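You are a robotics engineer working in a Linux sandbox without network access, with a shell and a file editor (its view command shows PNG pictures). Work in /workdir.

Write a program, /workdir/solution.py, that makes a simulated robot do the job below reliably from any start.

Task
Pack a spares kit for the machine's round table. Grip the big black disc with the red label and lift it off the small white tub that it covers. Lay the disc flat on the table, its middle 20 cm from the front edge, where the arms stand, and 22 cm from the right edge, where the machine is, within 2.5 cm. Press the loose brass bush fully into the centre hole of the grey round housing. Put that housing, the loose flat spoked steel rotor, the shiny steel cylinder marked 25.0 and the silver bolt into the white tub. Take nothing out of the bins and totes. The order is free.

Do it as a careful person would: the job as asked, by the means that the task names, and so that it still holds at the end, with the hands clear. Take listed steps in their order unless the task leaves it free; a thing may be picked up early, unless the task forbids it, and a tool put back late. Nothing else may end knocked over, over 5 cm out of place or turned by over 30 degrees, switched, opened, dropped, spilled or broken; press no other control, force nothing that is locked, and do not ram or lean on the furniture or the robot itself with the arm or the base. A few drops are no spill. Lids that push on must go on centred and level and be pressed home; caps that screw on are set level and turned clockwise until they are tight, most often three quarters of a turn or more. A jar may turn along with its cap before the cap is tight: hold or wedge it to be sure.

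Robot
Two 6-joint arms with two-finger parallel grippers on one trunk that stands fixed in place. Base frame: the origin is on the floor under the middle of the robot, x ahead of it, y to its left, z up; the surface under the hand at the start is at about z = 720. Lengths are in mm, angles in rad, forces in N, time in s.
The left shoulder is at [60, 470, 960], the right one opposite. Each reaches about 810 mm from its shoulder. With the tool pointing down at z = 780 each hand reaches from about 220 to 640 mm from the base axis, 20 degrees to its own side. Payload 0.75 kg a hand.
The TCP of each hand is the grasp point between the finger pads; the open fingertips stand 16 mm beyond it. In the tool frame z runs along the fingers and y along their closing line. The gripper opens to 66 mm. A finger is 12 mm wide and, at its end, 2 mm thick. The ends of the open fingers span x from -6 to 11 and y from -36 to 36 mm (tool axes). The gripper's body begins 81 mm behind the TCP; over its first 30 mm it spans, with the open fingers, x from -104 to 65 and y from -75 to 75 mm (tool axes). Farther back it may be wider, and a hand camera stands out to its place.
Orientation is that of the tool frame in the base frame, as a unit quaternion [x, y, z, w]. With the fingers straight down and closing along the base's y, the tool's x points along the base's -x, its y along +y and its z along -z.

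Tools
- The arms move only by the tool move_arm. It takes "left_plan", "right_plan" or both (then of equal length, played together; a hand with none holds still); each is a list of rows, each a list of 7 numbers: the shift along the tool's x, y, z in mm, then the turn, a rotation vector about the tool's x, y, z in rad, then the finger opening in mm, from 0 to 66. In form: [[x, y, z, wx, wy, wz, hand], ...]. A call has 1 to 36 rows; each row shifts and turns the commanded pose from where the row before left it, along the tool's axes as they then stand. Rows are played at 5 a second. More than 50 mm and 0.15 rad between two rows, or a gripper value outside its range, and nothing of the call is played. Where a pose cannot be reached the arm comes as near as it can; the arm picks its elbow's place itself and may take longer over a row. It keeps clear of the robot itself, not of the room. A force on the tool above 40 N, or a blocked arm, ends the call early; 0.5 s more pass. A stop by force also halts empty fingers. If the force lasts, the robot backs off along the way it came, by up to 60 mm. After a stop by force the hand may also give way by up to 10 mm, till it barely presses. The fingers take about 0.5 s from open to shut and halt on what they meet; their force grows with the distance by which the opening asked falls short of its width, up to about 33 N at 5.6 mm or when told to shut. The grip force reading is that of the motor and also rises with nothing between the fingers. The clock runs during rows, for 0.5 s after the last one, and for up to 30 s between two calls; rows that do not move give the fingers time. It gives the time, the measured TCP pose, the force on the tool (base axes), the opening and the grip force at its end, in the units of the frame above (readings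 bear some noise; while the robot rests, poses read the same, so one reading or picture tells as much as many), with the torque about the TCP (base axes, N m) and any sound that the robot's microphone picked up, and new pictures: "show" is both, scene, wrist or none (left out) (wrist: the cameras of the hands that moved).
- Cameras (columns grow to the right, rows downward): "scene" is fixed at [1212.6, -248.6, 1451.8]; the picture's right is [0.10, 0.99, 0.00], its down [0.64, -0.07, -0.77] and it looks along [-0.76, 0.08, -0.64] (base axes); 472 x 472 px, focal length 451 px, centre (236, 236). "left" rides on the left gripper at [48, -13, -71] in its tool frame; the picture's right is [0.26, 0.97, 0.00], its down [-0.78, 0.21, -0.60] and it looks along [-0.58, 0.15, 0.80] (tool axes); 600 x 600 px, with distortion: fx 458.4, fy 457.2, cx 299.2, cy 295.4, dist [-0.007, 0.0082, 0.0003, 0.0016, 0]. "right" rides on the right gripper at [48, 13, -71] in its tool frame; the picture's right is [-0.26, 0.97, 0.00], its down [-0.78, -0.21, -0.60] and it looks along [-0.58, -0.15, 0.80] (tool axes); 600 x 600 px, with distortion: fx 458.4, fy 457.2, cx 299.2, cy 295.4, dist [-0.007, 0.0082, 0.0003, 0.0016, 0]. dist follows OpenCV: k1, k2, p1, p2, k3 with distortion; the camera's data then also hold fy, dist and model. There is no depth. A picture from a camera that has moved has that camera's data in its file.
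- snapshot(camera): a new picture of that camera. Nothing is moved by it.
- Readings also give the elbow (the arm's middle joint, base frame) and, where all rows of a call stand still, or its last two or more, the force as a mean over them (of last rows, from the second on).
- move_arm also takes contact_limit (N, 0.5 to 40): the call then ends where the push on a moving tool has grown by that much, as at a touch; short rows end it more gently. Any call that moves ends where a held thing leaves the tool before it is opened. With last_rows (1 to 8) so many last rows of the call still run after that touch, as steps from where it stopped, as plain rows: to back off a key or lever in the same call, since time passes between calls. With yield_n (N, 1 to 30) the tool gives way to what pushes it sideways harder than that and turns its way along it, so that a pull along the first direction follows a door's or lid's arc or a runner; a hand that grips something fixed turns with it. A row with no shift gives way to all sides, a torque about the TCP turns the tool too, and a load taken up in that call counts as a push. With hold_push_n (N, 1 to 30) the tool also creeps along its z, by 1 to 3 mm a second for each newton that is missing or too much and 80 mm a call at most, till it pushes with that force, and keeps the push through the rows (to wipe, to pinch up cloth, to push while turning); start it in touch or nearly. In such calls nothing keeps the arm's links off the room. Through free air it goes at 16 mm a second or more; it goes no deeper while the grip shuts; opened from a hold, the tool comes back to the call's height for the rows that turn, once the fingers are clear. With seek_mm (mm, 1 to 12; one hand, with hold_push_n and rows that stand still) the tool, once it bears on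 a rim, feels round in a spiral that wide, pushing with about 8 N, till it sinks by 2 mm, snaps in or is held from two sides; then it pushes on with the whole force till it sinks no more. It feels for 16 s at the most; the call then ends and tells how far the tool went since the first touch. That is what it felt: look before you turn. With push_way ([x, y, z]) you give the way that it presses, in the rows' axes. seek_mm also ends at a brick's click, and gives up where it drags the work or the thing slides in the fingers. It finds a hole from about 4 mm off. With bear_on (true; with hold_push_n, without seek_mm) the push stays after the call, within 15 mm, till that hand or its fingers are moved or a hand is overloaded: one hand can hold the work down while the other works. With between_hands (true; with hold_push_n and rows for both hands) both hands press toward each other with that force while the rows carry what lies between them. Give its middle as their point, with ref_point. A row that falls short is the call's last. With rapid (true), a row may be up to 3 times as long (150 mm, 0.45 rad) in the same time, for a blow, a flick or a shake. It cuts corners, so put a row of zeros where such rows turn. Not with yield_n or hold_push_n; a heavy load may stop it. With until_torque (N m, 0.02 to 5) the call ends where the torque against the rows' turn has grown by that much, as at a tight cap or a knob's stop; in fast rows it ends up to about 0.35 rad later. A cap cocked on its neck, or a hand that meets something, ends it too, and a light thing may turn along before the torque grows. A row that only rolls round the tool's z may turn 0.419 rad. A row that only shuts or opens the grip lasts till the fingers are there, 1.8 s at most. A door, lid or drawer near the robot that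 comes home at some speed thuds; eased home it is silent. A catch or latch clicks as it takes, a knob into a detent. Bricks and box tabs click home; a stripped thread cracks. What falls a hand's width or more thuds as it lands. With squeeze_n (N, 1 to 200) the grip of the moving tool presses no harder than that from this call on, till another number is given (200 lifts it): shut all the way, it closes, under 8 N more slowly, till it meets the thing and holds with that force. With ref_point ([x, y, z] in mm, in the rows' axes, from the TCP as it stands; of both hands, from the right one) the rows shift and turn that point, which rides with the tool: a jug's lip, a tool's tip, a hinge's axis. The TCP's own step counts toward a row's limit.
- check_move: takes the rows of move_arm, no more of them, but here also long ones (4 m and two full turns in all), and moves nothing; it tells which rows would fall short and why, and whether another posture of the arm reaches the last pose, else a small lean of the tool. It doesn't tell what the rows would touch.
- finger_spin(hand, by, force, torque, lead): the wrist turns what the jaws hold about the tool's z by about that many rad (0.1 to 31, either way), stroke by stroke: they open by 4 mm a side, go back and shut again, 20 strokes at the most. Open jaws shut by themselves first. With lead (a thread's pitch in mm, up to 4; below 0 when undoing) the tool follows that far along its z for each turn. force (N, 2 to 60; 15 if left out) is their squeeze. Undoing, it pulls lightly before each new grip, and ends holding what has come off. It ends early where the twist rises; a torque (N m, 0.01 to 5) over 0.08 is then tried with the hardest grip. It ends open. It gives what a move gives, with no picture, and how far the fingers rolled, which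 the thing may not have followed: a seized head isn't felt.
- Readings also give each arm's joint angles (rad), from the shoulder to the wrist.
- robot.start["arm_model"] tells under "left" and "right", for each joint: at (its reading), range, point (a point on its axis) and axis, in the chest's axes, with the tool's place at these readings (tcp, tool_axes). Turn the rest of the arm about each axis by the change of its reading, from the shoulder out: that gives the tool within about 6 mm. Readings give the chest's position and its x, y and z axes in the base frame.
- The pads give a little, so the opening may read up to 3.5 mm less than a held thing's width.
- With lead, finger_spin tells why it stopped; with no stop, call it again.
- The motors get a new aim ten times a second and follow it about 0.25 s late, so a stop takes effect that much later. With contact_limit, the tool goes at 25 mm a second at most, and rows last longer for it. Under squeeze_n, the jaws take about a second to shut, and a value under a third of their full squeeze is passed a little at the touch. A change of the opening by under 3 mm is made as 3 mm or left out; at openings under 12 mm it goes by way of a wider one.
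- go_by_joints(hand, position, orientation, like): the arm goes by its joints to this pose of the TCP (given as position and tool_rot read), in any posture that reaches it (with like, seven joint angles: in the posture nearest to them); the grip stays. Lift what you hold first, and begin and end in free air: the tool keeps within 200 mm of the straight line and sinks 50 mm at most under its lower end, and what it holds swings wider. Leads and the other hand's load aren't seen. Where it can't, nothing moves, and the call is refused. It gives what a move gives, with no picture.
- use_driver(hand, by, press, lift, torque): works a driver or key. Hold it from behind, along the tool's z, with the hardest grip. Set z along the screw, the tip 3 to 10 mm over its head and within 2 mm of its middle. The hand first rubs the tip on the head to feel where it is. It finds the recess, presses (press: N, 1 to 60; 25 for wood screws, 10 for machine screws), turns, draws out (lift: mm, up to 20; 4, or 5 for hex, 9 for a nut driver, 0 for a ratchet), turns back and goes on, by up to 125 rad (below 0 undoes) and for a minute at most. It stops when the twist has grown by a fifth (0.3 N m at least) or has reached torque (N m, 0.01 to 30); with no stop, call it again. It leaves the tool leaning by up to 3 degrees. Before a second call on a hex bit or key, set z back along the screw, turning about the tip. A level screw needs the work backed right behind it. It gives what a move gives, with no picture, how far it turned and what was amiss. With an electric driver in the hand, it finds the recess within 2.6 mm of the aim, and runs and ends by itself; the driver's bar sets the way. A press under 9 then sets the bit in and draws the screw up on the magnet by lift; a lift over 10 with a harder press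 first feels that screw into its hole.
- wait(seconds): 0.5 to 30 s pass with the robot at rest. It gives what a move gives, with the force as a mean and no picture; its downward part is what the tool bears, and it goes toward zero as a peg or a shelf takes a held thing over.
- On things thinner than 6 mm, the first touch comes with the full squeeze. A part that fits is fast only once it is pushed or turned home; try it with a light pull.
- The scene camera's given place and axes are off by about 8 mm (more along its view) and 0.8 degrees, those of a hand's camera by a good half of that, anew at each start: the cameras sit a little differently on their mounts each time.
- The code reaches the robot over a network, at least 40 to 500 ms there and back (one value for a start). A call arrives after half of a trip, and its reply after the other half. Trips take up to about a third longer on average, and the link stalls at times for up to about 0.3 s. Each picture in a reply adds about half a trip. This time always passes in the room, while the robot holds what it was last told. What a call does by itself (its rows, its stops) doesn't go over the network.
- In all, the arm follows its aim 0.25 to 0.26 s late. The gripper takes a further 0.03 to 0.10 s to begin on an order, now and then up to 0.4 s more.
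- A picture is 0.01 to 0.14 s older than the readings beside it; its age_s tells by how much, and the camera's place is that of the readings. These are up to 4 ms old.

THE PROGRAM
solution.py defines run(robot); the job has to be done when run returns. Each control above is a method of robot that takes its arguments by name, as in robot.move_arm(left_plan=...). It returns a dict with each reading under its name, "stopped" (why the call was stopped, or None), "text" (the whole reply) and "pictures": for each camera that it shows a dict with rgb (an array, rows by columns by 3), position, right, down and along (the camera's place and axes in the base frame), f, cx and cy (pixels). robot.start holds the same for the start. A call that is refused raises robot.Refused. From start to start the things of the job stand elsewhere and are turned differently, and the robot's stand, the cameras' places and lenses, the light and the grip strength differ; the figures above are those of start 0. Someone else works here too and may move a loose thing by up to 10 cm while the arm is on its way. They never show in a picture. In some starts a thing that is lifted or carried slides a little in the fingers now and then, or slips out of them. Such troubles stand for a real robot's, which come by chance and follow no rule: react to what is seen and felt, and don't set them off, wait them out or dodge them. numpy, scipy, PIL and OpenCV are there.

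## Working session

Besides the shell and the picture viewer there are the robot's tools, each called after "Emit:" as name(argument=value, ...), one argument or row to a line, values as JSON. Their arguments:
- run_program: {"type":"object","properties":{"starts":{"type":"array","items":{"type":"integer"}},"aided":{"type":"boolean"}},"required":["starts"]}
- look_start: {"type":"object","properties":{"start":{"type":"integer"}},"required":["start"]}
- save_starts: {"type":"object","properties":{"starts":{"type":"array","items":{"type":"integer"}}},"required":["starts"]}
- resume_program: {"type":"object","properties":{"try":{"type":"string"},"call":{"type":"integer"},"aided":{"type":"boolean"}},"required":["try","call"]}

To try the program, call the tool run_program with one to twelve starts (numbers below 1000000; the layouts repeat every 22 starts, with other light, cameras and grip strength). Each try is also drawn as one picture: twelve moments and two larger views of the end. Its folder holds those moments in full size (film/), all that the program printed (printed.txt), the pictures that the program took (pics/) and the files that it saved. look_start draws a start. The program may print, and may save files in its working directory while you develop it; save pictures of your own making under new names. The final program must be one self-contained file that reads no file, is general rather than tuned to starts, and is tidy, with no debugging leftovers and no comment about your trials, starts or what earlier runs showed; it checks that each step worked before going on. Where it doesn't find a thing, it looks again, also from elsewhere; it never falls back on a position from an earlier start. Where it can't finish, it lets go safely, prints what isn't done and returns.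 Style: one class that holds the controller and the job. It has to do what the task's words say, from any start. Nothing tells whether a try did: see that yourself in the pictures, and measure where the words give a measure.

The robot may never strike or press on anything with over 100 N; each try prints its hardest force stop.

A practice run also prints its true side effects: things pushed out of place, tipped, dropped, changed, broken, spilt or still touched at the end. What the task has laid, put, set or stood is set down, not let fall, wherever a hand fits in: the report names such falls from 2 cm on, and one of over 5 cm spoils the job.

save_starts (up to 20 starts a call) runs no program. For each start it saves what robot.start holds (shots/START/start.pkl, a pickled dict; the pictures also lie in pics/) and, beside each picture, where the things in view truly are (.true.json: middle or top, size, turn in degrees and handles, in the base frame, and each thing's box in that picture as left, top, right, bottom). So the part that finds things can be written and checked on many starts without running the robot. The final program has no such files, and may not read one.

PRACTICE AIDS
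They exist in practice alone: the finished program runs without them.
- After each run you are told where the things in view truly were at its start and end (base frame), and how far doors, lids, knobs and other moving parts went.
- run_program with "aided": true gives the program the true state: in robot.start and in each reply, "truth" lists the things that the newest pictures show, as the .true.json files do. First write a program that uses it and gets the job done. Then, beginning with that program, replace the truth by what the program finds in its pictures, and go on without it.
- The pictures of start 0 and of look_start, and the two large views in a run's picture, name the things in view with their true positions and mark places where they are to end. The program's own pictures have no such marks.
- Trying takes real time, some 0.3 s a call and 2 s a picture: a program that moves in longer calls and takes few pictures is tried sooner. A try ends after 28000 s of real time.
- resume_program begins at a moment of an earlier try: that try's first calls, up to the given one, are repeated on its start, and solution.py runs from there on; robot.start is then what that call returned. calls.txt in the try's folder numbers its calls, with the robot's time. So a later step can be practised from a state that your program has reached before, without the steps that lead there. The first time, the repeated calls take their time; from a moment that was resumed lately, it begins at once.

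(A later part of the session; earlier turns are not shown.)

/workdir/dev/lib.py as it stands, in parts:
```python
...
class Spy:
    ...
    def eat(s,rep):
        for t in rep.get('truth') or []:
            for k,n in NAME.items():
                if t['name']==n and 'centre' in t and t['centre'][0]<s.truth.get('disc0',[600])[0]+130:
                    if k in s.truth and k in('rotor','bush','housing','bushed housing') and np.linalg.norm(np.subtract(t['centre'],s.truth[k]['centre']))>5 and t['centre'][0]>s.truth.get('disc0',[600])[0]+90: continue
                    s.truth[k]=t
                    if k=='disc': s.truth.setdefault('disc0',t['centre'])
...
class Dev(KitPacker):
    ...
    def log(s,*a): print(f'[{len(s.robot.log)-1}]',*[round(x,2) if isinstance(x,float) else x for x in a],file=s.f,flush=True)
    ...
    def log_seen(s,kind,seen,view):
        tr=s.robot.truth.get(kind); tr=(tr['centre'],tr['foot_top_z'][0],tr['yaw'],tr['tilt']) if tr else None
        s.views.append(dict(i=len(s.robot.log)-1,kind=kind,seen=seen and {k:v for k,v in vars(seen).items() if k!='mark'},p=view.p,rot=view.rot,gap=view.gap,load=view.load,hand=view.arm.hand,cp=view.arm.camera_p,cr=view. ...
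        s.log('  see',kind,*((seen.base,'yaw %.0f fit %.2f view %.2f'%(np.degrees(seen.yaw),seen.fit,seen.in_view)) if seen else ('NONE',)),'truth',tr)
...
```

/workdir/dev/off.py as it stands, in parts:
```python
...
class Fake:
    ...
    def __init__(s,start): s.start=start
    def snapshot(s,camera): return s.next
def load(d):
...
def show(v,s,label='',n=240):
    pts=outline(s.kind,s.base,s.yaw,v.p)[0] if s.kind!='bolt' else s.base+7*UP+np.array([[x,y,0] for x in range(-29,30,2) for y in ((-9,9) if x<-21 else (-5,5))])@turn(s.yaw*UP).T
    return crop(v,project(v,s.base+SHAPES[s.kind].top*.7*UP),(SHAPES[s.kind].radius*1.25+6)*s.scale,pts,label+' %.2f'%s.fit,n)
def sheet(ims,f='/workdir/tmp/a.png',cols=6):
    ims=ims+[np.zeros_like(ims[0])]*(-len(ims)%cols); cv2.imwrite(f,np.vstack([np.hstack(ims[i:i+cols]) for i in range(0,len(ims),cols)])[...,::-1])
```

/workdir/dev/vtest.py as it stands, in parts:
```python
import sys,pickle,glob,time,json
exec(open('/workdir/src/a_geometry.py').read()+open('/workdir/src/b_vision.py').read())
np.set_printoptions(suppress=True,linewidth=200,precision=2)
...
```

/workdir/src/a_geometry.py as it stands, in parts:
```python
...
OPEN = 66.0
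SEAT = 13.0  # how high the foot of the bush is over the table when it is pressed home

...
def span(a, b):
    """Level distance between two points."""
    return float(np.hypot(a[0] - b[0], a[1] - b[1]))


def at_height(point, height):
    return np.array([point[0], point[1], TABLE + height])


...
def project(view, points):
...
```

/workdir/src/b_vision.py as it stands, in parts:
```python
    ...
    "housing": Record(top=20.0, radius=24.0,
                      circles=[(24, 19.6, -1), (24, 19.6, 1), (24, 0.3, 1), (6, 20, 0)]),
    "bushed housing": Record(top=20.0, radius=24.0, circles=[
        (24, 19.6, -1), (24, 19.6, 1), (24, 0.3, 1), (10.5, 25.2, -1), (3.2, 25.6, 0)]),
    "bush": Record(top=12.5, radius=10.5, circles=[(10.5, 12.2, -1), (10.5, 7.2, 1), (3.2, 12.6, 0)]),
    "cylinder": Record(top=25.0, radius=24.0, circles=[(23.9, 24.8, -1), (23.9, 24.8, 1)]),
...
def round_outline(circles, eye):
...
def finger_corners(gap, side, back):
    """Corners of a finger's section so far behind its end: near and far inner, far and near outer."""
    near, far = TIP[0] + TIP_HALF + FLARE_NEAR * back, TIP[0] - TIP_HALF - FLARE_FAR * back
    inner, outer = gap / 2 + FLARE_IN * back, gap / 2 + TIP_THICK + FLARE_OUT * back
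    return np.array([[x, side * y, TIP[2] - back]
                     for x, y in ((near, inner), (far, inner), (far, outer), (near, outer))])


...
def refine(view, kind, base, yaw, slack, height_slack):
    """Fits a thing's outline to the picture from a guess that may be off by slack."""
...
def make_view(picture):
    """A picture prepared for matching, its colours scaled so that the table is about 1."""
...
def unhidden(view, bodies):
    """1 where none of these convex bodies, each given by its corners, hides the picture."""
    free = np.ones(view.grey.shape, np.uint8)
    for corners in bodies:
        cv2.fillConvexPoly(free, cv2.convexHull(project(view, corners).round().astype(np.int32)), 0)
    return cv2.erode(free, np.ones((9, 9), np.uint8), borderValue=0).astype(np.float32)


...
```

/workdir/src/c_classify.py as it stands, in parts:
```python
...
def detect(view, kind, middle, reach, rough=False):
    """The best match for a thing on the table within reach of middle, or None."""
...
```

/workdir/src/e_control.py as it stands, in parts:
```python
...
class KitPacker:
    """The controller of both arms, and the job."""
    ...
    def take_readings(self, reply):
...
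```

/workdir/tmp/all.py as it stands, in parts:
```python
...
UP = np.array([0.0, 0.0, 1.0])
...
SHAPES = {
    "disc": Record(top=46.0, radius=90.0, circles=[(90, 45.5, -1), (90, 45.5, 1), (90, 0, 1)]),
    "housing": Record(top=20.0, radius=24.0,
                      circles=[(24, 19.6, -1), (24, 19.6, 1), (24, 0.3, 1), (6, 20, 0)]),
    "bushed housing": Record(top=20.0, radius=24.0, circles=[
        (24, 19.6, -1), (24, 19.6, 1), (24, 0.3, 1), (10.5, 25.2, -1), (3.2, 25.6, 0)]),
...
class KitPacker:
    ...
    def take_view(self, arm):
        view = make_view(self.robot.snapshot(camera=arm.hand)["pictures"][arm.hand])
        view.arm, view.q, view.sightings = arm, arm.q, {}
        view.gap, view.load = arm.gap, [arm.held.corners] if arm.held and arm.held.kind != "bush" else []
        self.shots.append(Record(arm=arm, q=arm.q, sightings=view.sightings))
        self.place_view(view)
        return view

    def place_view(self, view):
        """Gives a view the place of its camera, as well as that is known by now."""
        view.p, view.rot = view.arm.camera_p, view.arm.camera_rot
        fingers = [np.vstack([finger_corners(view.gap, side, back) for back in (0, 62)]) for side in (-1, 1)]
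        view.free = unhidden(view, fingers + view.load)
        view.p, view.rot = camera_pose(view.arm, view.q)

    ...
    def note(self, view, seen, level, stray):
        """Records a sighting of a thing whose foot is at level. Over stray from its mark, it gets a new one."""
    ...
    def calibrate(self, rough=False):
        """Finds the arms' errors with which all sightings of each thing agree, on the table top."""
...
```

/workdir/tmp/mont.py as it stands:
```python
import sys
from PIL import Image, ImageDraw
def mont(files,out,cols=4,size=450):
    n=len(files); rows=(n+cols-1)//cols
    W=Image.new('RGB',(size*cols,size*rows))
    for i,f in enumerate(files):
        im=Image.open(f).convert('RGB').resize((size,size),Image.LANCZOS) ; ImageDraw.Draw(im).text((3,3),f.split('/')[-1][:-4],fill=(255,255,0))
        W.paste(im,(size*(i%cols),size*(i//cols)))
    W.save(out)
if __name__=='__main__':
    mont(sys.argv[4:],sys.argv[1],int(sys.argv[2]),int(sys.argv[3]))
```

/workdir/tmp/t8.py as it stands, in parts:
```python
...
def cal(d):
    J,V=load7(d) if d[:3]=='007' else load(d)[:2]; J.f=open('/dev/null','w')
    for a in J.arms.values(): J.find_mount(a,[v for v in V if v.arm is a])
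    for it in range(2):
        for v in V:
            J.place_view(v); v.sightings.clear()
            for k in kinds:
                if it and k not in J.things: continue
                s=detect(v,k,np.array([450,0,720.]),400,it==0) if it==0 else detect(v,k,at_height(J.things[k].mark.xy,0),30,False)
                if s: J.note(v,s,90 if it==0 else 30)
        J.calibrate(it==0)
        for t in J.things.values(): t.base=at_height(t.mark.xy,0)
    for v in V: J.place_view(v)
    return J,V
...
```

```bash
cd /workdir; for s in 8 3; do sed -n '/edges/,$p' runs/018_start$s/out.txt | cut -c1-200; ls runs/018_start$s/pics | grep png | tail -5 | tr '\n' ' '; done
```

```text
[22] edges namespace(point=array([ 230.3, -205.2,  720. ]), normal=array([-1., -0.,  0.])) namespace(point=array([ 384.2, -496.5,  720. ]), normal=array([ 0., -1.,  0.])) goal [ 432.  -275.7  720. ] b
[22]     housing [296.1 -12.6 720. ] truth err [7.1 6.4]
[22]     disc [449.6 -82.2 745. ] truth err [9.6 7.8]
[22]     cylinder [475.6 117.1 720. ] truth err [6.6 9.1]
[22]     bush [336.9  78.  720. ] truth err [6.9 8. ]
[22]     rotor [352.5 170.8 720. ] truth err [4.5 6.8]
[22]     bolt [ 475.  -105.4  720. ] truth err [231.   -1.4]
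[22]     left [-2.1 -1.4  0.2  1.6  0.1  0.6] [ 1.5 -2.3 -4.4] [-0.5  0.7 -0. ]
[22]     right [ 0.9  0.9 -1.  -1.  -3.2 -0.8] [-1.5  2.3  6.1] [-0.1 -0.2 -0. ]
[22] grip bush left lean 5.0 yaw -54.76 cost 0.12 draw [0. 0. 0.] []
[24]   mv l t 81.0 to [334.  83. 836.] err [-0.5  0.8  1.4] D 462 F [-2.5, 5.7, -3.0] gap 38.2  
[25]   see bush [349.4  71.7 707.5] yaw 0 fit 0.78 view 1.00 truth ([330.0, 70.0, 726.0], 720.0, -90.0, 0)
[26]   mv l t 83.7 to [346.  74. 766.] err [-1.4  0.8 -0.9] D 470 F [-4.0, 5.0, -2.3] gap 38.2  
[27]   see bush [346.2  74.4 722.3] yaw -0 fit 0.40 view 1.00 truth ([330.0, 70.0, 726.0], 720.0, -90.0, 0)
[29]   mv l t 88.6 to [309.  91. 923.] err [-0.1  0.3 -3.8] D 526 F [0.6, -1.2, -2.8] gap 65.9  
[30]   see bush [344.4  75.  705.9] yaw 0 fit 0.90 view 1.00 truth ([330.0, 70.0, 726.0], 720.0, -90.0, 0)
[31]   mv l t 91.8 to [341.  77. 781.] err [0.5 0.4 0.1] D 466 F [5.3, -8.0, -1.1] gap 65.9  
[32]   mv l t 93.5 to [341.  76. 766.] err [0.4 0.7 0.4] D 466 F [-0.2, 0.2, -0.5] gap 65.9  
[33]   mv l t 95.7 to [343.  75. 746.] err [-0.2  0.3 -0.9] D 469 F [1.1, -1.5, -3.3] gap 65.9  
[36]   mv l t 100.4 to [342.  75. 760.] err [-0.9  0.4 -0.5] D 469 F [-4.5, 4.5, -1.1] gap 19.4 bush 
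[37]   mv l t 104.8 to [297. -14. 804.] err [-0.6  0.3 -1.1] D 523 F [2.5, -5.7, -2.7] gap 19.4 bush 
[38]   see bush [295.3 -13.3 777.2] yaw -0 fit 0.27 view 0.78 truth ([280.0, -20.0, 782.0], 776.0, -100.0, 1)
[38] offset [ 4.   0.  25.3] [ 3.1 -0.7 25.1]
[38]   see housing [299.4 -12.5 719.6] yaw 0 fit 0.24 view 0.78 truth ([289.0, -19.0, 735.0], 720.0, 138.0, 0)
[40]   mv l t 114.8 to [118.   2. 937.] err [ 0.6 -0.8 -1.9] D 536 F [2.1, -11.1, -1.2] gap 19.4 bush 
[41]   see housing NONE truth ([289.0, -19.0, 735.0], 720.0, 138.0, 0)
[42]   mv l t 119.8 to [ 312.   79. 1017.] err [-0.2 -0.6  0.4] D 570 F [7.3, -9.8, 4.7] gap 19.4 bush 
[43]   see housing [296.  -10.8 728.4] yaw -0 fit 0.78 view 1.00 truth ([289.0, -19.0, 735.0], 720.0, 138.0, 0)
036_left.png 039_left.png 050_left.png 054_left.png 057_left.png [22] edges namespace(point=array([ 271.5, -200.3,  720. ]), normal=array([-1., -0.,  0.])) namespace(point=array([ 420.1, -557.6,  720. ]), normal=array([-0., -1.,  0.])) goal [ 471.7 -337.8  720. ] b
[22]     disc [ 492. -143.  745.] truth err [ 2. -4.]
[22]     housing [309.2 -29.4 720. ] truth err [ 1.2 -3.4]
[22]     bush [381.7  17.9 720. ] truth err [ 1.7 -3.1]
[22]     cylinder [475.6  77.8 720. ] truth err [ 2.6 -3.2]
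[22]     rotor [470.3 181.6 720. ] truth err [ 2.3 -2.4]
[22]     bolt [ 339.3 -169.7  720. ] truth err [ 0.3 -4.7]
[22]     left [-0.7  0.5 -1.3  1.7  1.5 -2.1] [ 0.6  1.9 -0.7] [-0.4 -0.1  0. ]
[22]     right [ 0.6  0.6 -1.1 -2.7  1.7 -1. ] [-0.6 -1.9  1. ] [ 0.1  0.3 -0. ]
[22] grip bush left lean 10.0 yaw -54.54 cost 0.48 draw [0. 0. 0.] []
[24]   mv l t 84.0 to [373.  30. 835.] err [-1.7  0.6  3.7] D 510 F [-3.0, 5.7, -0.9] gap 38.0  
[25]   see bush [387.9   9.1 703.8] yaw 0 fit 0.82 view 1.00 truth ([380.0, 21.0, 726.0], 720.0, -90.0, 0)
[26]   mv l t 86.9 to [381.  17. 766.] err [-0.7 -0.5 -0.5] D 522 F [-5.2, 6.1, -0.2] gap 38.0  
[27]   see bush [380.   17.3 721. ] yaw -0 fit 0.63 view 1.00 truth ([380.0, 21.0, 726.0], 720.0, -90.0, 0)
[28]   mv l t 89.0 to [379.  19. 767.] err [ 1.1 -1.  -0.5] D 518 F [1.2, -2.0, -2.5] gap 38.0  
[29]   mv l t 90.9 to [379.  19. 767.] err [1.3 0.7 0. ] D 518 F [7.1, -8.9, -1.2] gap 38.0  
[30]   mv l t 93.1 to [381.  16. 747.] err [-1.1  0.  -2.1] D 521 F [0.8, -4.1, -4.2] gap 38.0  
[31]   mv l t 94.9 to [382.  16. 749.] err [-0.4 -1.   1.7] D 522 F [-4.8, 6.1, -0.6] gap 38.0  
023_left.png 026_left.png 029_left.png 033_left.png 036_left.png 
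```

```bash
cd /workdir; python tmp/mont.py tmp/a.png 3 520 runs/018_start8/pics/033_left.png runs/018_start8/pics/036_left.png runs/018_start8/pics/050_left.png runs/018_start3/pics/033_left.png runs/018_start3/pics/036_left.png runs/018_start8/pics/039_left.png
```

```text
(no output)
```

View /workdir/tmp/a.png

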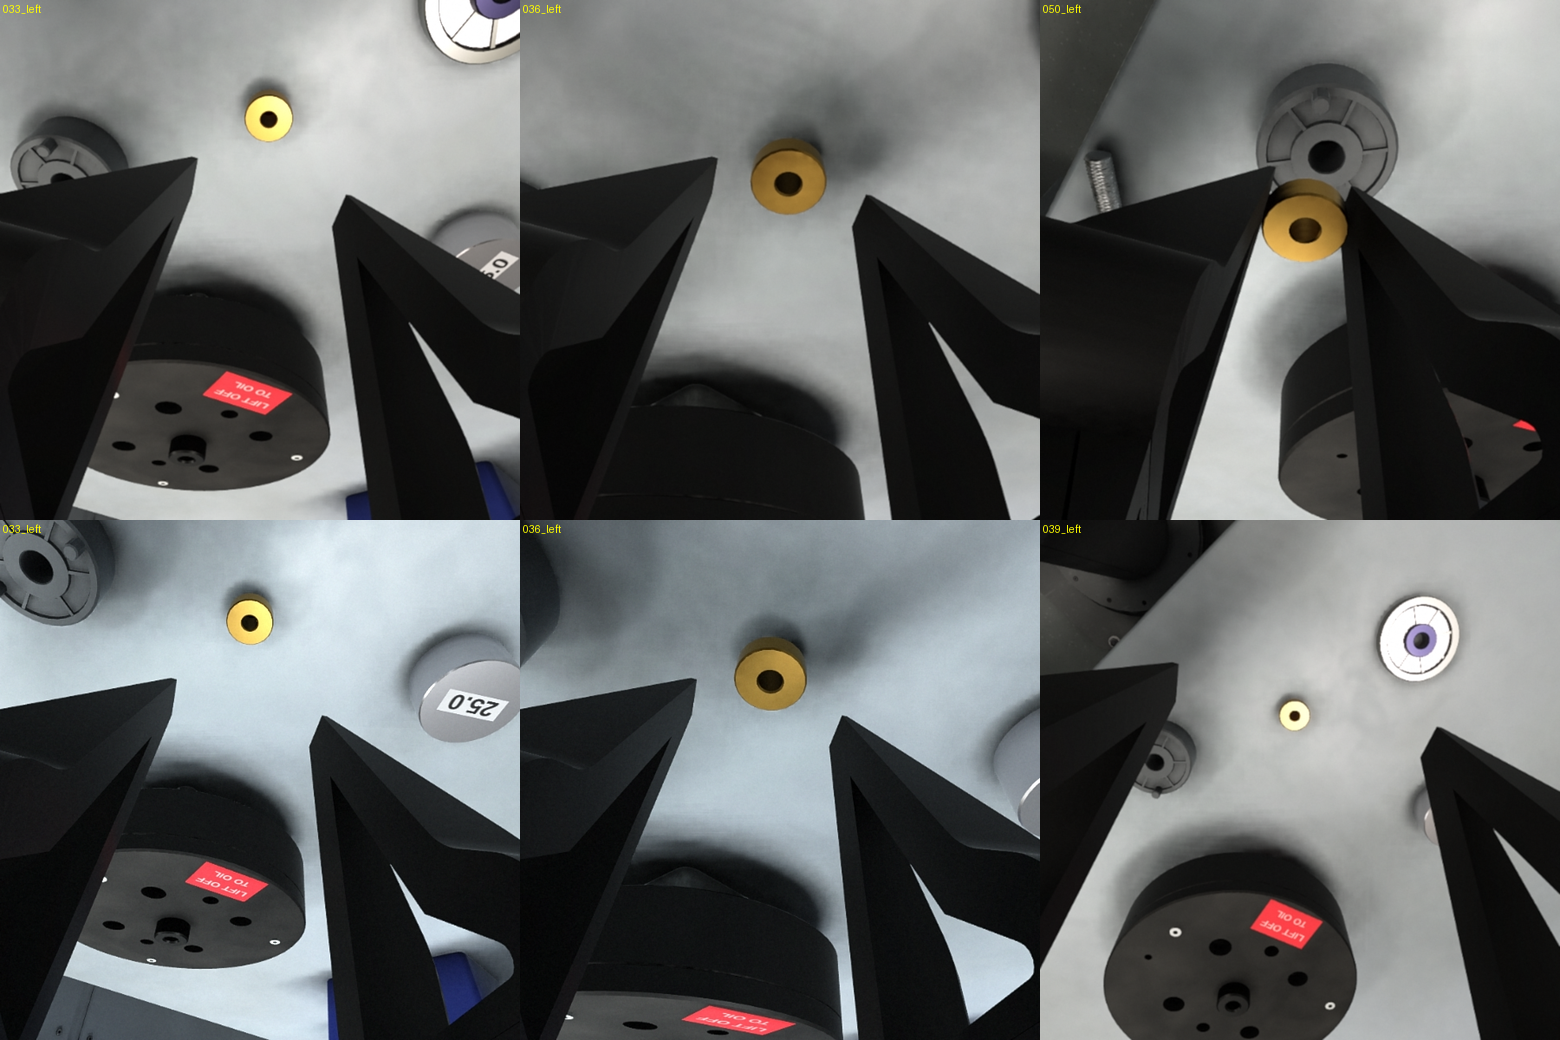

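```bash
cd /workdir; cat > tmp/t13.py <<'E'
import sys; sys.path.insert(0,'/workdir/dev')
from off import *
def views(d):
    L=pickle.load(open(f'/workdir/runs/{d}/log.pkl','rb')); W=pickle.load(open(f'/workdir/runs/{d}/views.pkl','rb')); out=[]
    for w in W:
        pic=L[w['i']][2]['pictures'][w['hand']]; v=make_view(pic); v.rgb=pic['rgb']; v.i=w['i']
        v.p,v.rot=w['cp'],w['cr']
        v.free=unhidden(v,[np.vstack([finger_corners(w['gap'],side,back) for back in (0,62)]) for side in (-1,1)]+w['load'])
        v.p,v.rot=w['p'],w['rot']; v.seen=w['seen'] and Record(**w['seen']); v.kind=w['kind']; v.truth=L[w['i']][2].get('truth'); out.append(v)
    return out
if __name__=='__main__':
    ims=[]
    for d in ('018_start8','018_start3'):
        for v in views(d):
            if v.seen: ims.append(show(v,v.seen,f'{v.i} {v.kind}',320)); print(d,v.i,v.kind,v.p,v.seen.base,v.seen.scale)
    sheet(ims,cols=4)
E
python tmp/t13.py
```

```text
018_start8 25 bush [289.7 118.2 906. ] [349.4  71.7 707.5] 2.597340091472103
018_start8 27 bush [301.3 109.8 834.1] [346.2  74.4 722.3] 4.016904944590252
018_start8 30 bush [ 280.6  104.4 1002.4] [344.4  75.  705.9] 1.667665169156803
018_start8 38 bush [259.   27.1 871.5] [295.3 -13.3 777.2] 4.717998158825219
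018_start8 38 housing [259.   27.1 871.5] [299.4 -12.5 719.6] 3.393355958046469
018_start8 43 housing [ 280.1   78.1 1100.4] [296.  -10.8 728.4] 1.337377240692523
018_start3 25 bush [326.8  77.  904.4] [387.9   9.1 703.8] 2.574468027923899
018_start3 27 bush [335.8  62.4 831.4] [380.   17.3 721. ] 3.92001605193638
```

View /workdir/tmp/a.png

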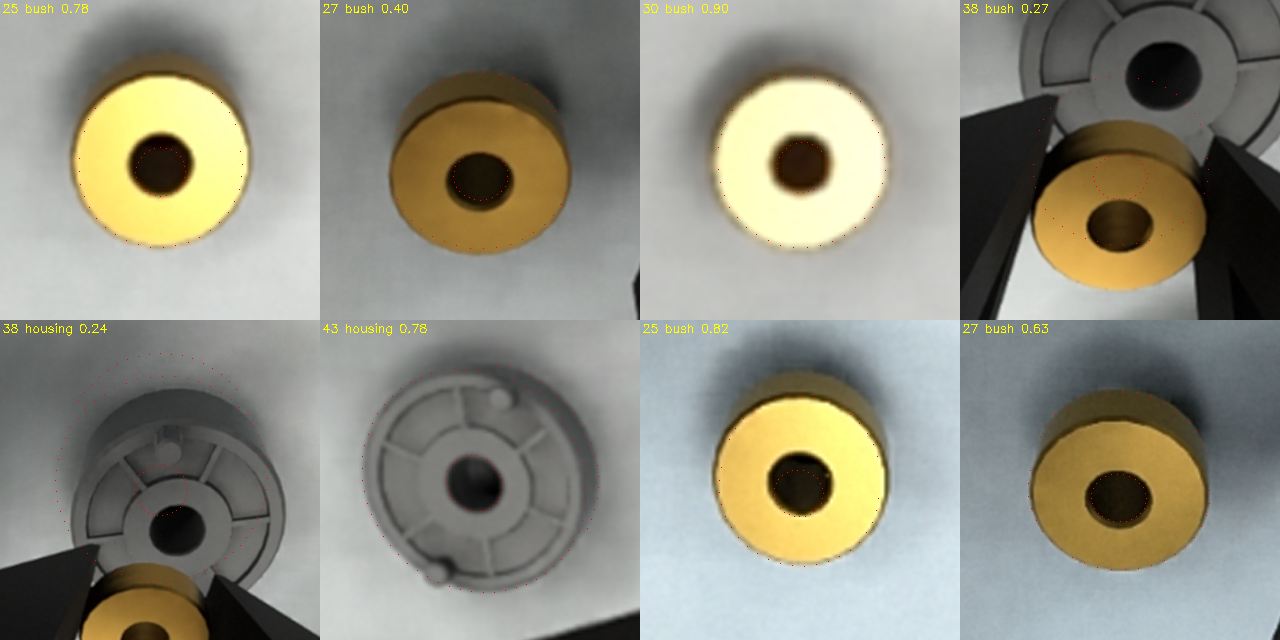

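```bash
cd /workdir; cat > tmp/t14.py <<'E'
import sys; sys.path.insert(0,'/workdir/tmp')
from t13 import *
import lib
def draw(v,base,circles,r,n=480):
    k=n/(2*r); uv=project(v,base+12*UP); M=np.array([[k,0,n/2-k*uv[0]],[0,k,n/2-k*uv[1]]]); im=cv2.warpAffine(v.rgb,M,(n,n),flags=cv2.INTER_CUBIC)
    im=(255*(im/255)**0.7).astype(np.uint8)
    for u in project(v,round_outline(circles,v.p-base)[0]+base): cv2.circle(im,tuple(int(round(x)) for x in M@[*u,1]),1,(255,0,0),-1)
    return im
ims=[]
lib.SHAPES['bush'].circles=[(10.3,12.8,0),(4.0,13,0)]
for d in ('018_start8','018_start3'):
    for v in views(d):
        if v.kind=='bush':
            b=v.seen.base
            if v.i==38: b=b+[3,-3,0]
            s=refine(v,'bush',b,0,4,20); s=refine(v,'bush',s.base,0,1,20); print(d,v.i,s.base,s.fit)
            ims.append(draw(v,s.base,lib.SHAPES['bush'].circles+[(10.5,7,1),(10.5,5,1)],17*s.scale))
sheet(ims,cols=3)
E
python tmp/t14.py
```

```text
018_start8 25 [345.1  75.2 718.4] 1.0
018_start8 27 [346.7  73.8 722.1] 0.8840579710144928
018_start8 30 [341.9  76.1 714.6] 0.9855072463768116
018_start8 38 [298.7 -17.3 779.7] 0.9298245614035088
018_start3 25 [383.7  13.8 713.7] 0.8695652173913043
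018_start3 27 [381.5  15.7 717.9] 0.9130434782608695
```

View /workdir/tmp/a.png

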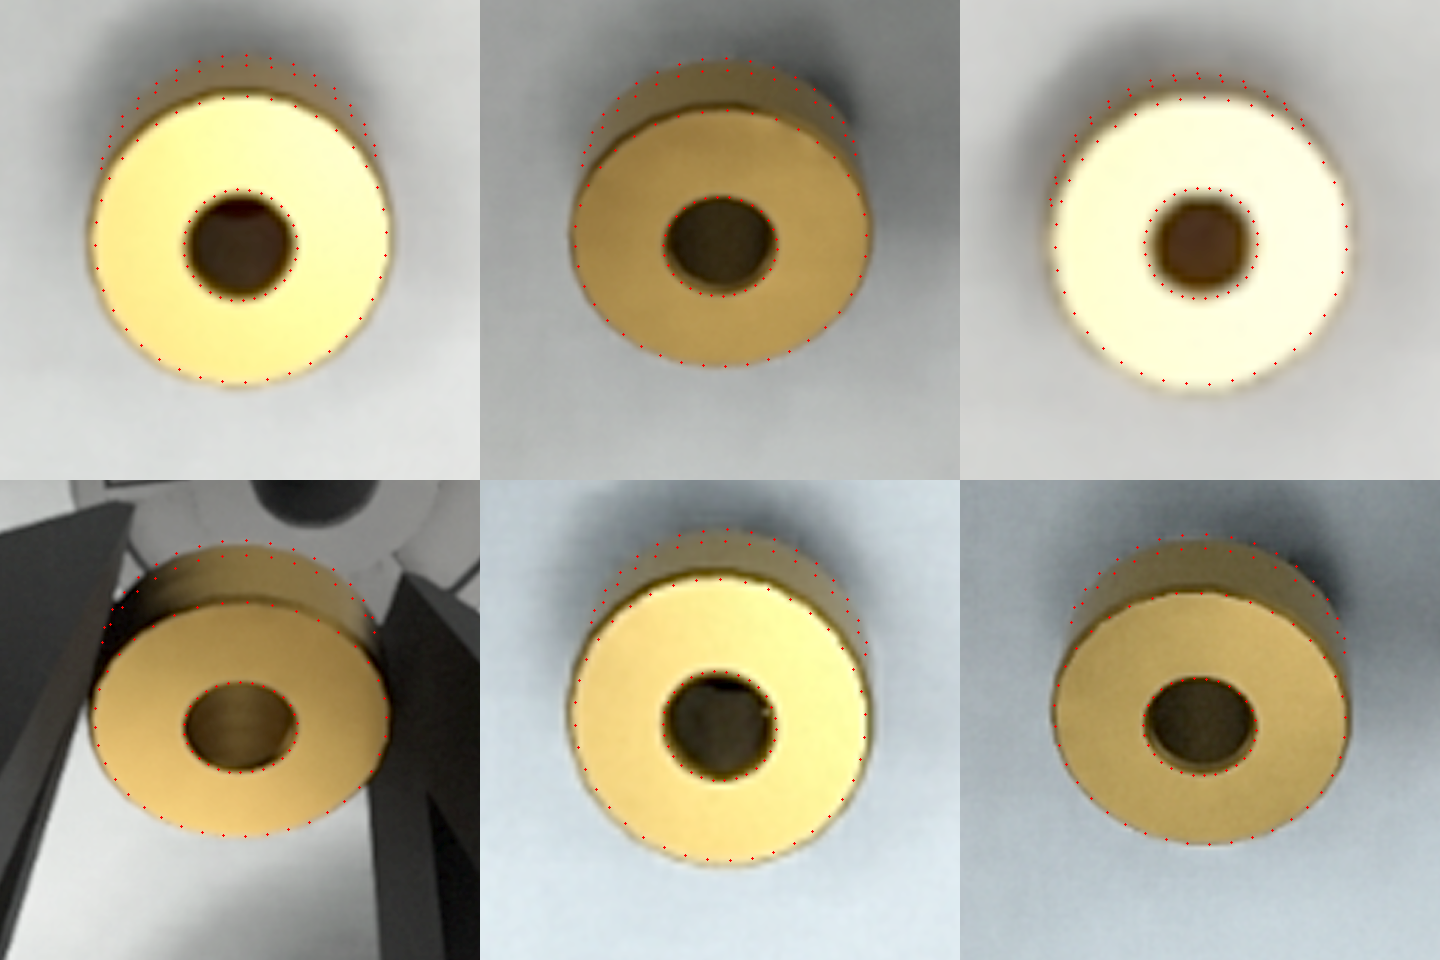

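```bash
cd /workdir; python - <<'E'
def sub(f,a,b,n=1):
    s=open(f).read(); assert s.count(a)>=1,(f,a); open(f,'w').write(s.replace(a,b,n))
sub('src/b_vision.py','''Record(top=12.5, radius=10.5, circles=[(10.5, 12.2, -1), (10.5, 7.2, 1), (3.2, 12.6, 0)])''','''Record(top=13.0, radius=10.5, circles=[(10.2, 12.9, 0), (3.8, 13, 0)])''')
sub('src/b_vision.py','''(10.5, 25.2, -1), (3.2, 25.6, 0)]''','''(10.2, 27.9, 0), (3.8, 28, 0)]''')
sub('src/a_geometry.py','SEAT = 13.0','SEAT = 15.0')
E
cat > dev/replay.py <<'E'
import sys; sys.path.insert(0,'/workdir/dev')
from off import *
def survey(d,quiet=True):
    L=pickle.load(open(f'/workdir/runs/{d}/log.pkl','rb')); F=Fake(L[0][2]); J=Dev.__new__(Dev); J.f=open('/dev/null','w') if quiet else sys.stdout; J.views=[]; KitPacker.__init__(J,Spy(F))
    def gen():
        for i,(n,kw,r) in enumerate(L):
            J.robot.eat(r)
            if n=='snapshot':
                if kw['camera']!='scene':
                    F.next=r; v=J.take_view(J.arms[kw['camera']]); v.i=i; v.rgb=r['pictures'][kw['camera']]['rgb']; v.truth=dict(J.robot.truth); yield v
            else: J.take_readings(r)
    G=gen(); V=[]
    def vf(*a): V.append(next(G)); return V[-1]
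    J.view_from=vf; J.regain_command=lambda a:None
    J.survey(); return J,V,G,L
def residuals(J,v):
    out=[]
    J.place_view(v)
    for k,s in v.sightings.items():
        p=v.p+v.rot@s.sight; t=v.truth.get(k)
        if t: 
            w=p-v.p; flat=v.p+w*(s.height-v.p[2])/w[2]
            out.append(f"{k[:4]} {(flat[:2]-t['centre'][:2]).round(1)} dz {p[2]-s.height:.1f}")
    return f'{v.i} {v.arm.hand[0]} z{v.p[2]:.0f} '+' | '.join(out)
if __name__=='__main__':
    J,V,G,L=survey(sys.argv[1])
    for v in V: print(residuals(J,v))
    for a in J.arms.values(): print(np.degrees(a.errors[:6]),a.errors[6:9],np.degrees(a.errors[9:]),a.camera_p)
    W=[]
    for v in G:
        for k in ('bush','housing','cylinder','rotor','disc','tub'):
            t=v.truth.get(k)
            if t and (k!='tub' or span(t['centre'],v.truth['disc']['centre'])>100) and t['foot_top_z'][0]<(750 if k=='disc' else 721):
                lv=t['foot_top_z'][0]; s=detect(v,k,np.r_[t['centre'][:2],lv],30)
                if s: J.note(v,s,lv,40)
        W.append(v); print(residuals(J,v))
    J.calibrate(); print('recal')
    for v in V+W: print(residuals(J,v))
    for a in J.arms.values(): print(np.degrees(a.errors[:6]),a.errors[6:9],np.degrees(a.errors[9:]))
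E
python dev/replay.py 018_start8
```

```text
5 r z1122 
7 r z1121 hous [6.6 6.9] dz 7.1
9 r z1061 disc [9.4 7.3] dz -0.1 | hous [7.3 6.1] dz 5.2 | cyli [6.2 8.6] dz 3.0
11 r z1043 disc [9.8 8.1] dz -1.0 | hous [7.1 7.5] dz 2.6 | bush [6.9 7.2] dz -1.2 | cyli [ 6.7 10.3] dz 6.5 | roto [5.5 7.6] dz -1.7
13 r z930 
16 l z1107 disc [9.2 9. ] dz -2.2 | hous [6.6 6.5] dz 8.3 | bush [6.5 8.8] dz -3.8 | cyli [7.  9.9] dz -4.0 | roto [2.6 6.6] dz 7.0
18 l z1028 cyli [6.1 9.3] dz -6.1 | roto [5.4 8. ] dz -2.1
20 l z1063 disc [9.8 4.6] dz 0.6 | cyli [6.9 7.5] dz -4.3
22 l z1123 
[-2.  -1.4  0.2  1.6  0.1  0.6] [ 1.5 -2.2 -4.4] [-0.5  0.7 -0. ] [ 48.5 -14.5 -72.8]
[ 0.9  1.  -1.  -0.9 -3.2 -0.8] [-1.5  2.2  6.5] [-0.1 -0.2 -0. ] [ 50.7  15.9 -70.6]
25 l z906 bush [14.4  5.6] dz 0.1
27 l z834 bush [17.5  3.1] dz 3.6
30 l z1002 bush [10.6  6.7] dz -2.8 | roto [9.6 8.7] dz -1.8 | disc [14.   6.4] dz 0.0
38 l z871 hous [19.8  2. ] dz 8.8
41 l z1020 
43 l z1100 hous [7.3 6.1] dz 8.4 | roto [6.4 9.9] dz -0.3
recal
5 r z1121 
7 r z1120 hous [6.8 6.4] dz 6.4
9 r z1060 disc [9.5 7.5] dz -0.1 | hous [7.6 6.1] dz 4.9 | cyli [6.7 9.3] dz 3.6
11 r z1042 disc [9.6 7.7] dz -1.3 | hous [7.3 6.8] dz 2.0 | bush [7.  6.6] dz -1.6 | cyli [ 6.5 10.2] dz 6.5 | roto [5.4 7. ] dz -2.0
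13 r z929 
16 l z1101 disc [ 7.9 10.5] dz -4.1 | hous [6.9 7.2] dz 2.7 | bush [5.8 8.4] dz -8.8 | cyli [ 5.4 10.2] dz -6.0 | roto [1.2 5. ] dz 2.0
18 l z1024 cyli [ 6.  10.2] dz -6.2 | roto [5.3 8.4] dz -5.1
20 l z1060 disc [9.2 5.6] dz 0.0 | cyli [6.8 8.2] dz -5.8
22 l z1121 
25 l z901 bush [6.7 6.7] dz -3.6
27 l z828 bush [6.8 6.9] dz -1.0
30 l z997 bush [6.1 6.9] dz -7.0 | roto [4.8 7.3] dz -6.6 | disc [8.9 7.3] dz -0.6
38 l z865 hous [8.2 5.5] dz 3.5
41 l z1013 
43 l z1094 hous [7.  6.6] dz 3.1 | roto [4.6 8.1] dz -5.1
[-1.2  0.1 -0.6  1.  -0.8  1.6] [-5.1  6.6 -0.6] [-0.2 -0.  -0. ]
[ 0.9  0.7 -1.1 -1.  -3.1 -0.8] [-2.2  2.5  3.8] [-0.1 -0.3 -0. ]
```

```bash
cd /workdir; cat > tmp/t15.py <<'E'
import sys; sys.path.insert(0,'/workdir/tmp')
from t13 import *
import lib
def draw(v,base,circles,r,n=640,h=18):
    k=n/(2*r); uv=project(v,base+h*UP); M=np.array([[k,0,n/2-k*uv[0]],[0,k,n/2-k*uv[1]]]); im=cv2.warpAffine(v.rgb,M,(n,n),flags=cv2.INTER_CUBIC)
    im=(255*(im/255)**0.7).astype(np.uint8)
    for u in project(v,round_outline(circles,v.p-base)[0]+base): cv2.circle(im,tuple(int(round(x)) for x in M@[*u,1]),1,(255,0,0),-1)
    return im
ims=[]
for v in views('018_start8'):
    if v.kind=='housing' and v.seen:
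        s=detect(v,'housing',at_height(v.seen.base,0),30); print(s.base,s.fit)
        ims.append(draw(v,s.base,lib.SHAPES['housing'].circles+[(12,20,0),(21.5,20,0)],32*s.scale))
sheet(ims,cols=2)
E
python tmp/t15.py
```

```text
[305.6 -14.1 729. ] 0.82
[296.  -10.8 728.6] 0.7787610619469026
```

View /workdir/tmp/a.png

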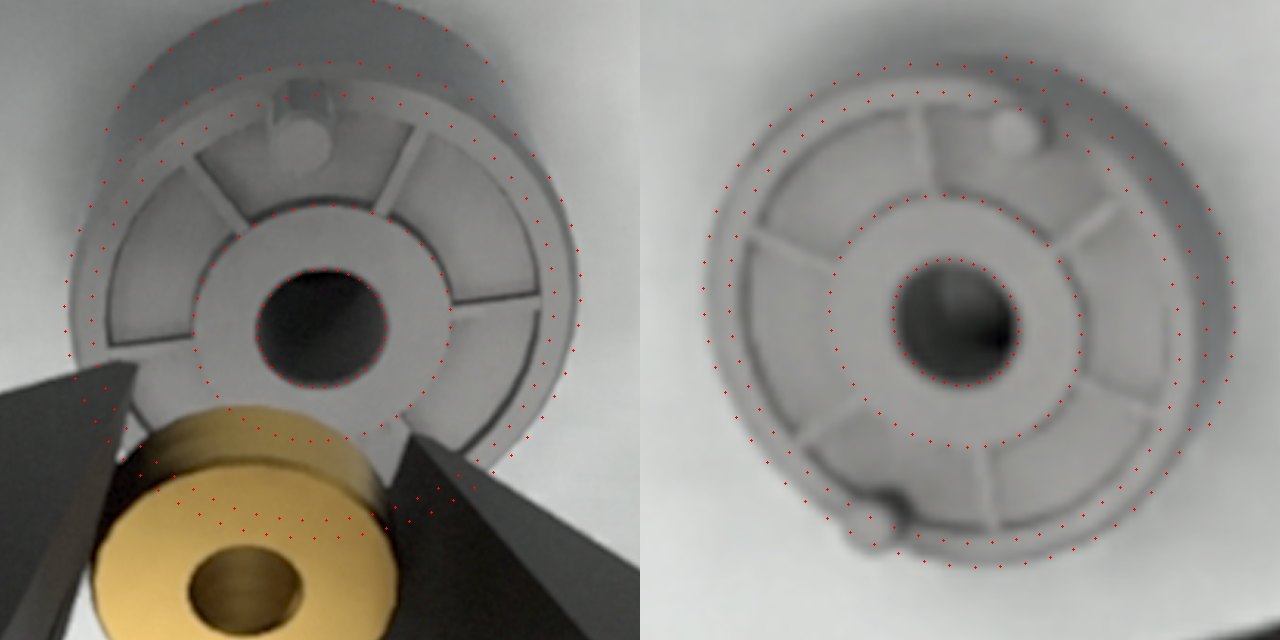

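```bash
cd /workdir; python - <<'E'
def sub(f,a,b,n=1):
    s=open(f).read(); assert s.count(a)>=1,(f,a); open(f,'w').write(s.replace(a,b,n))
sub('src/b_vision.py','''circles=[(24, 19.6, -1), (24, 19.6, 1), (24, 0.3, 1), (6, 20, 0)])''','''circles=[(24, 19, -1), (23.2, 19.8, 1), (24, 0.5, 1), (6.1, 20, 0)])''')
sub('src/b_vision.py','''(24, 19.6, -1), (24, 19.6, 1), (24, 0.3, 1), (10.2''','''(24, 19, -1), (23.2, 19.8, 1), (24, 0.5, 1), (10.2''')
E
python dev/replay.py 018_start8 | sed -n '/recal/,$p'; python dev/replay.py 018_start3; cat dev/vtest2.py
```

```text
recal
5 r z1121 
7 r z1120 hous [14.2 -0.3] dz 8.1
9 r z1060 disc [16.6 -0.3] dz 0.1 | hous [15.3 -0.2] dz 6.3 | cyli [15.8  1.5] dz 4.5
11 r z1043 disc [16.3 -0.3] dz -1.2 | hous [14.8  0. ] dz 4.4 | bush [15.4 -0.6] dz 1.4 | cyli [15.3  1.9] dz 6.7 | roto [14.7  0. ] dz -1.9
13 r z929 
16 l z1101 disc [14.9  2.8] dz -4.2 | hous [14.6  0.8] dz 3.2 | bush [14.3  1.6] dz -8.7 | cyli [14.2  2.3] dz -6.0
18 l z1024 cyli [15.5  1.8] dz -5.8 | roto [15.1  1.4] dz -4.9
20 l z1061 disc [15.6 -0.2] dz -0.7 | cyli [15.2  1.4] dz -6.1
22 l z1121 
25 l z901 bush [15.  -0.5] dz -2.6
27 l z828 bush [14.7 -0.2] dz 0.2
30 l z996 bush [14.4 -0. ] dz -5.6 | disc [16.4 -0.5] dz 0.1
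38 l z864 hous [15.4 -1.3] dz 2.7
41 l z1013 
43 l z1094 hous [14.9 -0. ] dz 3.3
[-0.8  0.4 -1.   0.8 -0.7  1.4] [ 4.8  2.3 -0.3] [-0.1 -0.  -0. ]
[ 0.2  0.8 -1.4 -1.1 -2.8 -0.9] [-0.2 -1.2  2.7] [-0.1 -0.4 -0. ]
5 r z1126 
7 r z1126 disc [ 2.3 -3.8] dz -0.2
9 r z1066 disc [ 2.5 -4.3] dz 0.5 | bush [ 1.8 -3.1] dz -5.2 | cyli [ 3.7 -3.3] dz 4.5 | roto [ 2.7 -2.1] dz 0.8
11 r z1046 disc [ 1.3 -4.3] dz -1.1 | hous [ 0.3 -3.3] dz 2.9 | bush [ 1.2 -4.4] dz 0.2 | cyli [ 1.2 -3.4] dz 6.3
13 r z936 
16 l z1110 disc [ 2.  -4.2] dz -0.9 | hous [ 0.9 -3.9] dz 5.2 | bush [ 1.3 -3.2] dz -4.8 | cyli [ 2.1 -3.1] dz -3.0
18 l z1026 bush [ 2.7 -4.5] dz -5.8 | roto [ 3.7 -3.2] dz 3.3
20 l z1064 disc [ 1.4 -5.2] dz -0.3 | hous [ 0.4 -4.5] dz 5.3 | bush [ 1.4 -3.5] dz -7.2 | cyli [ 2.1 -3.6] dz -6.2 | roto [ 2.1 -3.1] dz -1.7
22 l z1130 roto [ 0.1 -0.5] dz 5.8
[-0.7  0.5 -1.3  1.7  1.5 -2. ] [ 0.6  2.  -0. ] [-0.4 -0.1  0. ] [ 51.3  -9.4 -75.6]
[ 0.6  0.6 -1.2 -2.7  1.7 -1. ] [-0.6 -2.   1.1] [ 0.1  0.2 -0. ] [ 47.7  11.5 -74. ]
25 l z905 bush [ 1.5 -5.3] dz 0.1 | hous [ 0.4 -6.7] dz 3.5 | cyli [ 3. -5.] dz -0.5
27 l z832 bush [ 0.5 -4.7] dz 0.1
recal
5 r z1126 
7 r z1126 disc [ 2.3 -3.8] dz -0.2
9 r z1066 disc [ 2.5 -4.3] dz 0.6 | bush [ 1.9 -3.1] dz -5.0 | cyli [ 3.8 -3.3] dz 4.6 | roto [ 2.9 -2. ] dz 1.0
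11 r z1046 disc [ 1.2 -4.4] dz -1.0 | hous [ 0.3 -3.4] dz 3.0 | bush [ 1.2 -4.5] dz 0.3 | cyli [ 1.2 -3.4] dz 6.4
13 r z936 
16 l z1110 disc [ 1.8 -3.4] dz -1.7 | hous [ 1.2 -3.5] dz 4.9 | bush [ 1.5 -2.9] dz -5.2 | cyli [ 2.1 -2.8] dz -3.5
18 l z1026 bush [ 2.7 -3.7] dz -6.0 | roto [ 3.6 -2.5] dz 3.2
20 l z1064 disc [ 1.4 -4.4] dz -0.4 | hous [ 0.3 -3.8] dz 5.5 | bush [ 1.3 -2.8] dz -7.2 | cyli [ 2.1 -2.8] dz -6.2 | roto [ 2.2 -2.4] dz -1.7
22 l z1131 roto [-0.1 -0.5] dz 6.0
25 l z905 bush [ 2.1 -4.1] dz -0.2 | hous [ 1.1 -5.4] dz 3.1 | cyli [ 3.4 -3.9] dz -0.7
27 l z832 bush [ 0.9 -3.3] dz -0.3
[-0.9  0.8 -1.4  1.8  1.4 -2.3] [-0.4  1.9  1.9] [-0.5 -0.1  0. ]
[ 0.5  0.6 -1.1 -2.7  1.7 -1.1] [-0.9 -1.8  1.4] [ 0.1  0.3 -0. ]
import sys; sys.path.insert(0,'/workdir/dev')
from off import *
import json,lib
from multiprocessing import Pool
from collections import Counter
cv2.setNumThreads(1)
def rawview(r,h):
    pic=r['pictures'][h]; v=make_view(pic); p,R=read_pose(r,h); Rc=nearest_rotation([pic['right'],pic['down'],pic['along']])
    v.rot=R.T@Rc; v.p=R.T@(pic['position']-p); gap=r[h+'_finger_gap']; m=fit_mount(v,gap)
    v.p=v.p+m.shift; v.free=finger_free(v,gap); v.p=p+R@v.p; v.rot=Rc; v.rgb=pic['rgb']; return v
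def dataset():
    for f in sorted(glob.glob('/workdir/runs/007_*/log.pkl')):
        for i,(h,r) in enumerate(pickle.load(open(f,'rb'))):
            if i and r['tag']=='s': yield f.split('/')[-2][9:]+':%d'%i,r,h,r['truth']
    for s in range(40):
        r=pickle.load(open(f'/workdir/shots/{s}/start.pkl','rb'))
        for h in HANDS: yield f's{s}{h[0]}',r,h,json.load(open(f'/workdir/shots/{s}/pics/000_{h}.true.json'))['things']
def one(a):
    tag,r,h,truth=a; v=rawview(r,h); out=[]
    T={t['name']:t for t in truth if 'centre' in t and t['centre'][0]<700}
    for kind in sys.argv[1:]:
        s=detect(v,kind,np.array([450,0.,720]),400,True); t=T.get(NAME[kind]); vis=False
        if t and 'box' in t:
            b=t['box']; vis=min(b)>3 and max(b)<597 and v.free[b[1]:b[3],b[0]:b[2]].mean()>.93
        if s is not None:
            good=t is not None and span(t['centre'],s.base)<70 and (kind!='bolt' or abs(wrap(s.yaw-np.radians(t['yaw'])))<.3)
            out.append(('ok' if good else 'fp',kind,s.fit,show(v,s,f'{tag} {kind[:4]} {"ok" if good else "FP"}',160)))
        elif vis: out.append(('miss',kind,0,crop(v,np.array([b[0]+b[2],b[1]+b[3]])/2,max(b[2]-b[0],b[3]-b[1])*.8,None,f'{tag} {kind[:4]} miss',160)))
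    return out
if __name__=='__main__':
    with Pool(2) as P: O=sum(P.imap(one,dataset()),[])
    print(sorted(Counter(o[:2] for o in O).items()))
    for k in sys.argv[1:]:
        for w in ('ok','fp'): print(k,w,np.sort([o[2] for o in O if o[:2]==(w,k)])[slice(0,14) if w=='ok' else slice(-14,None)])
    sheet([o[3] for o in O if o[0]=='fp'][:20]+[o[3] for o in O if o[0]=='miss'][:20]+[o[3] for o in sorted([o for o in O if o[0]=='ok'],key=lambda o:o[2])][:20],cols=10)
```

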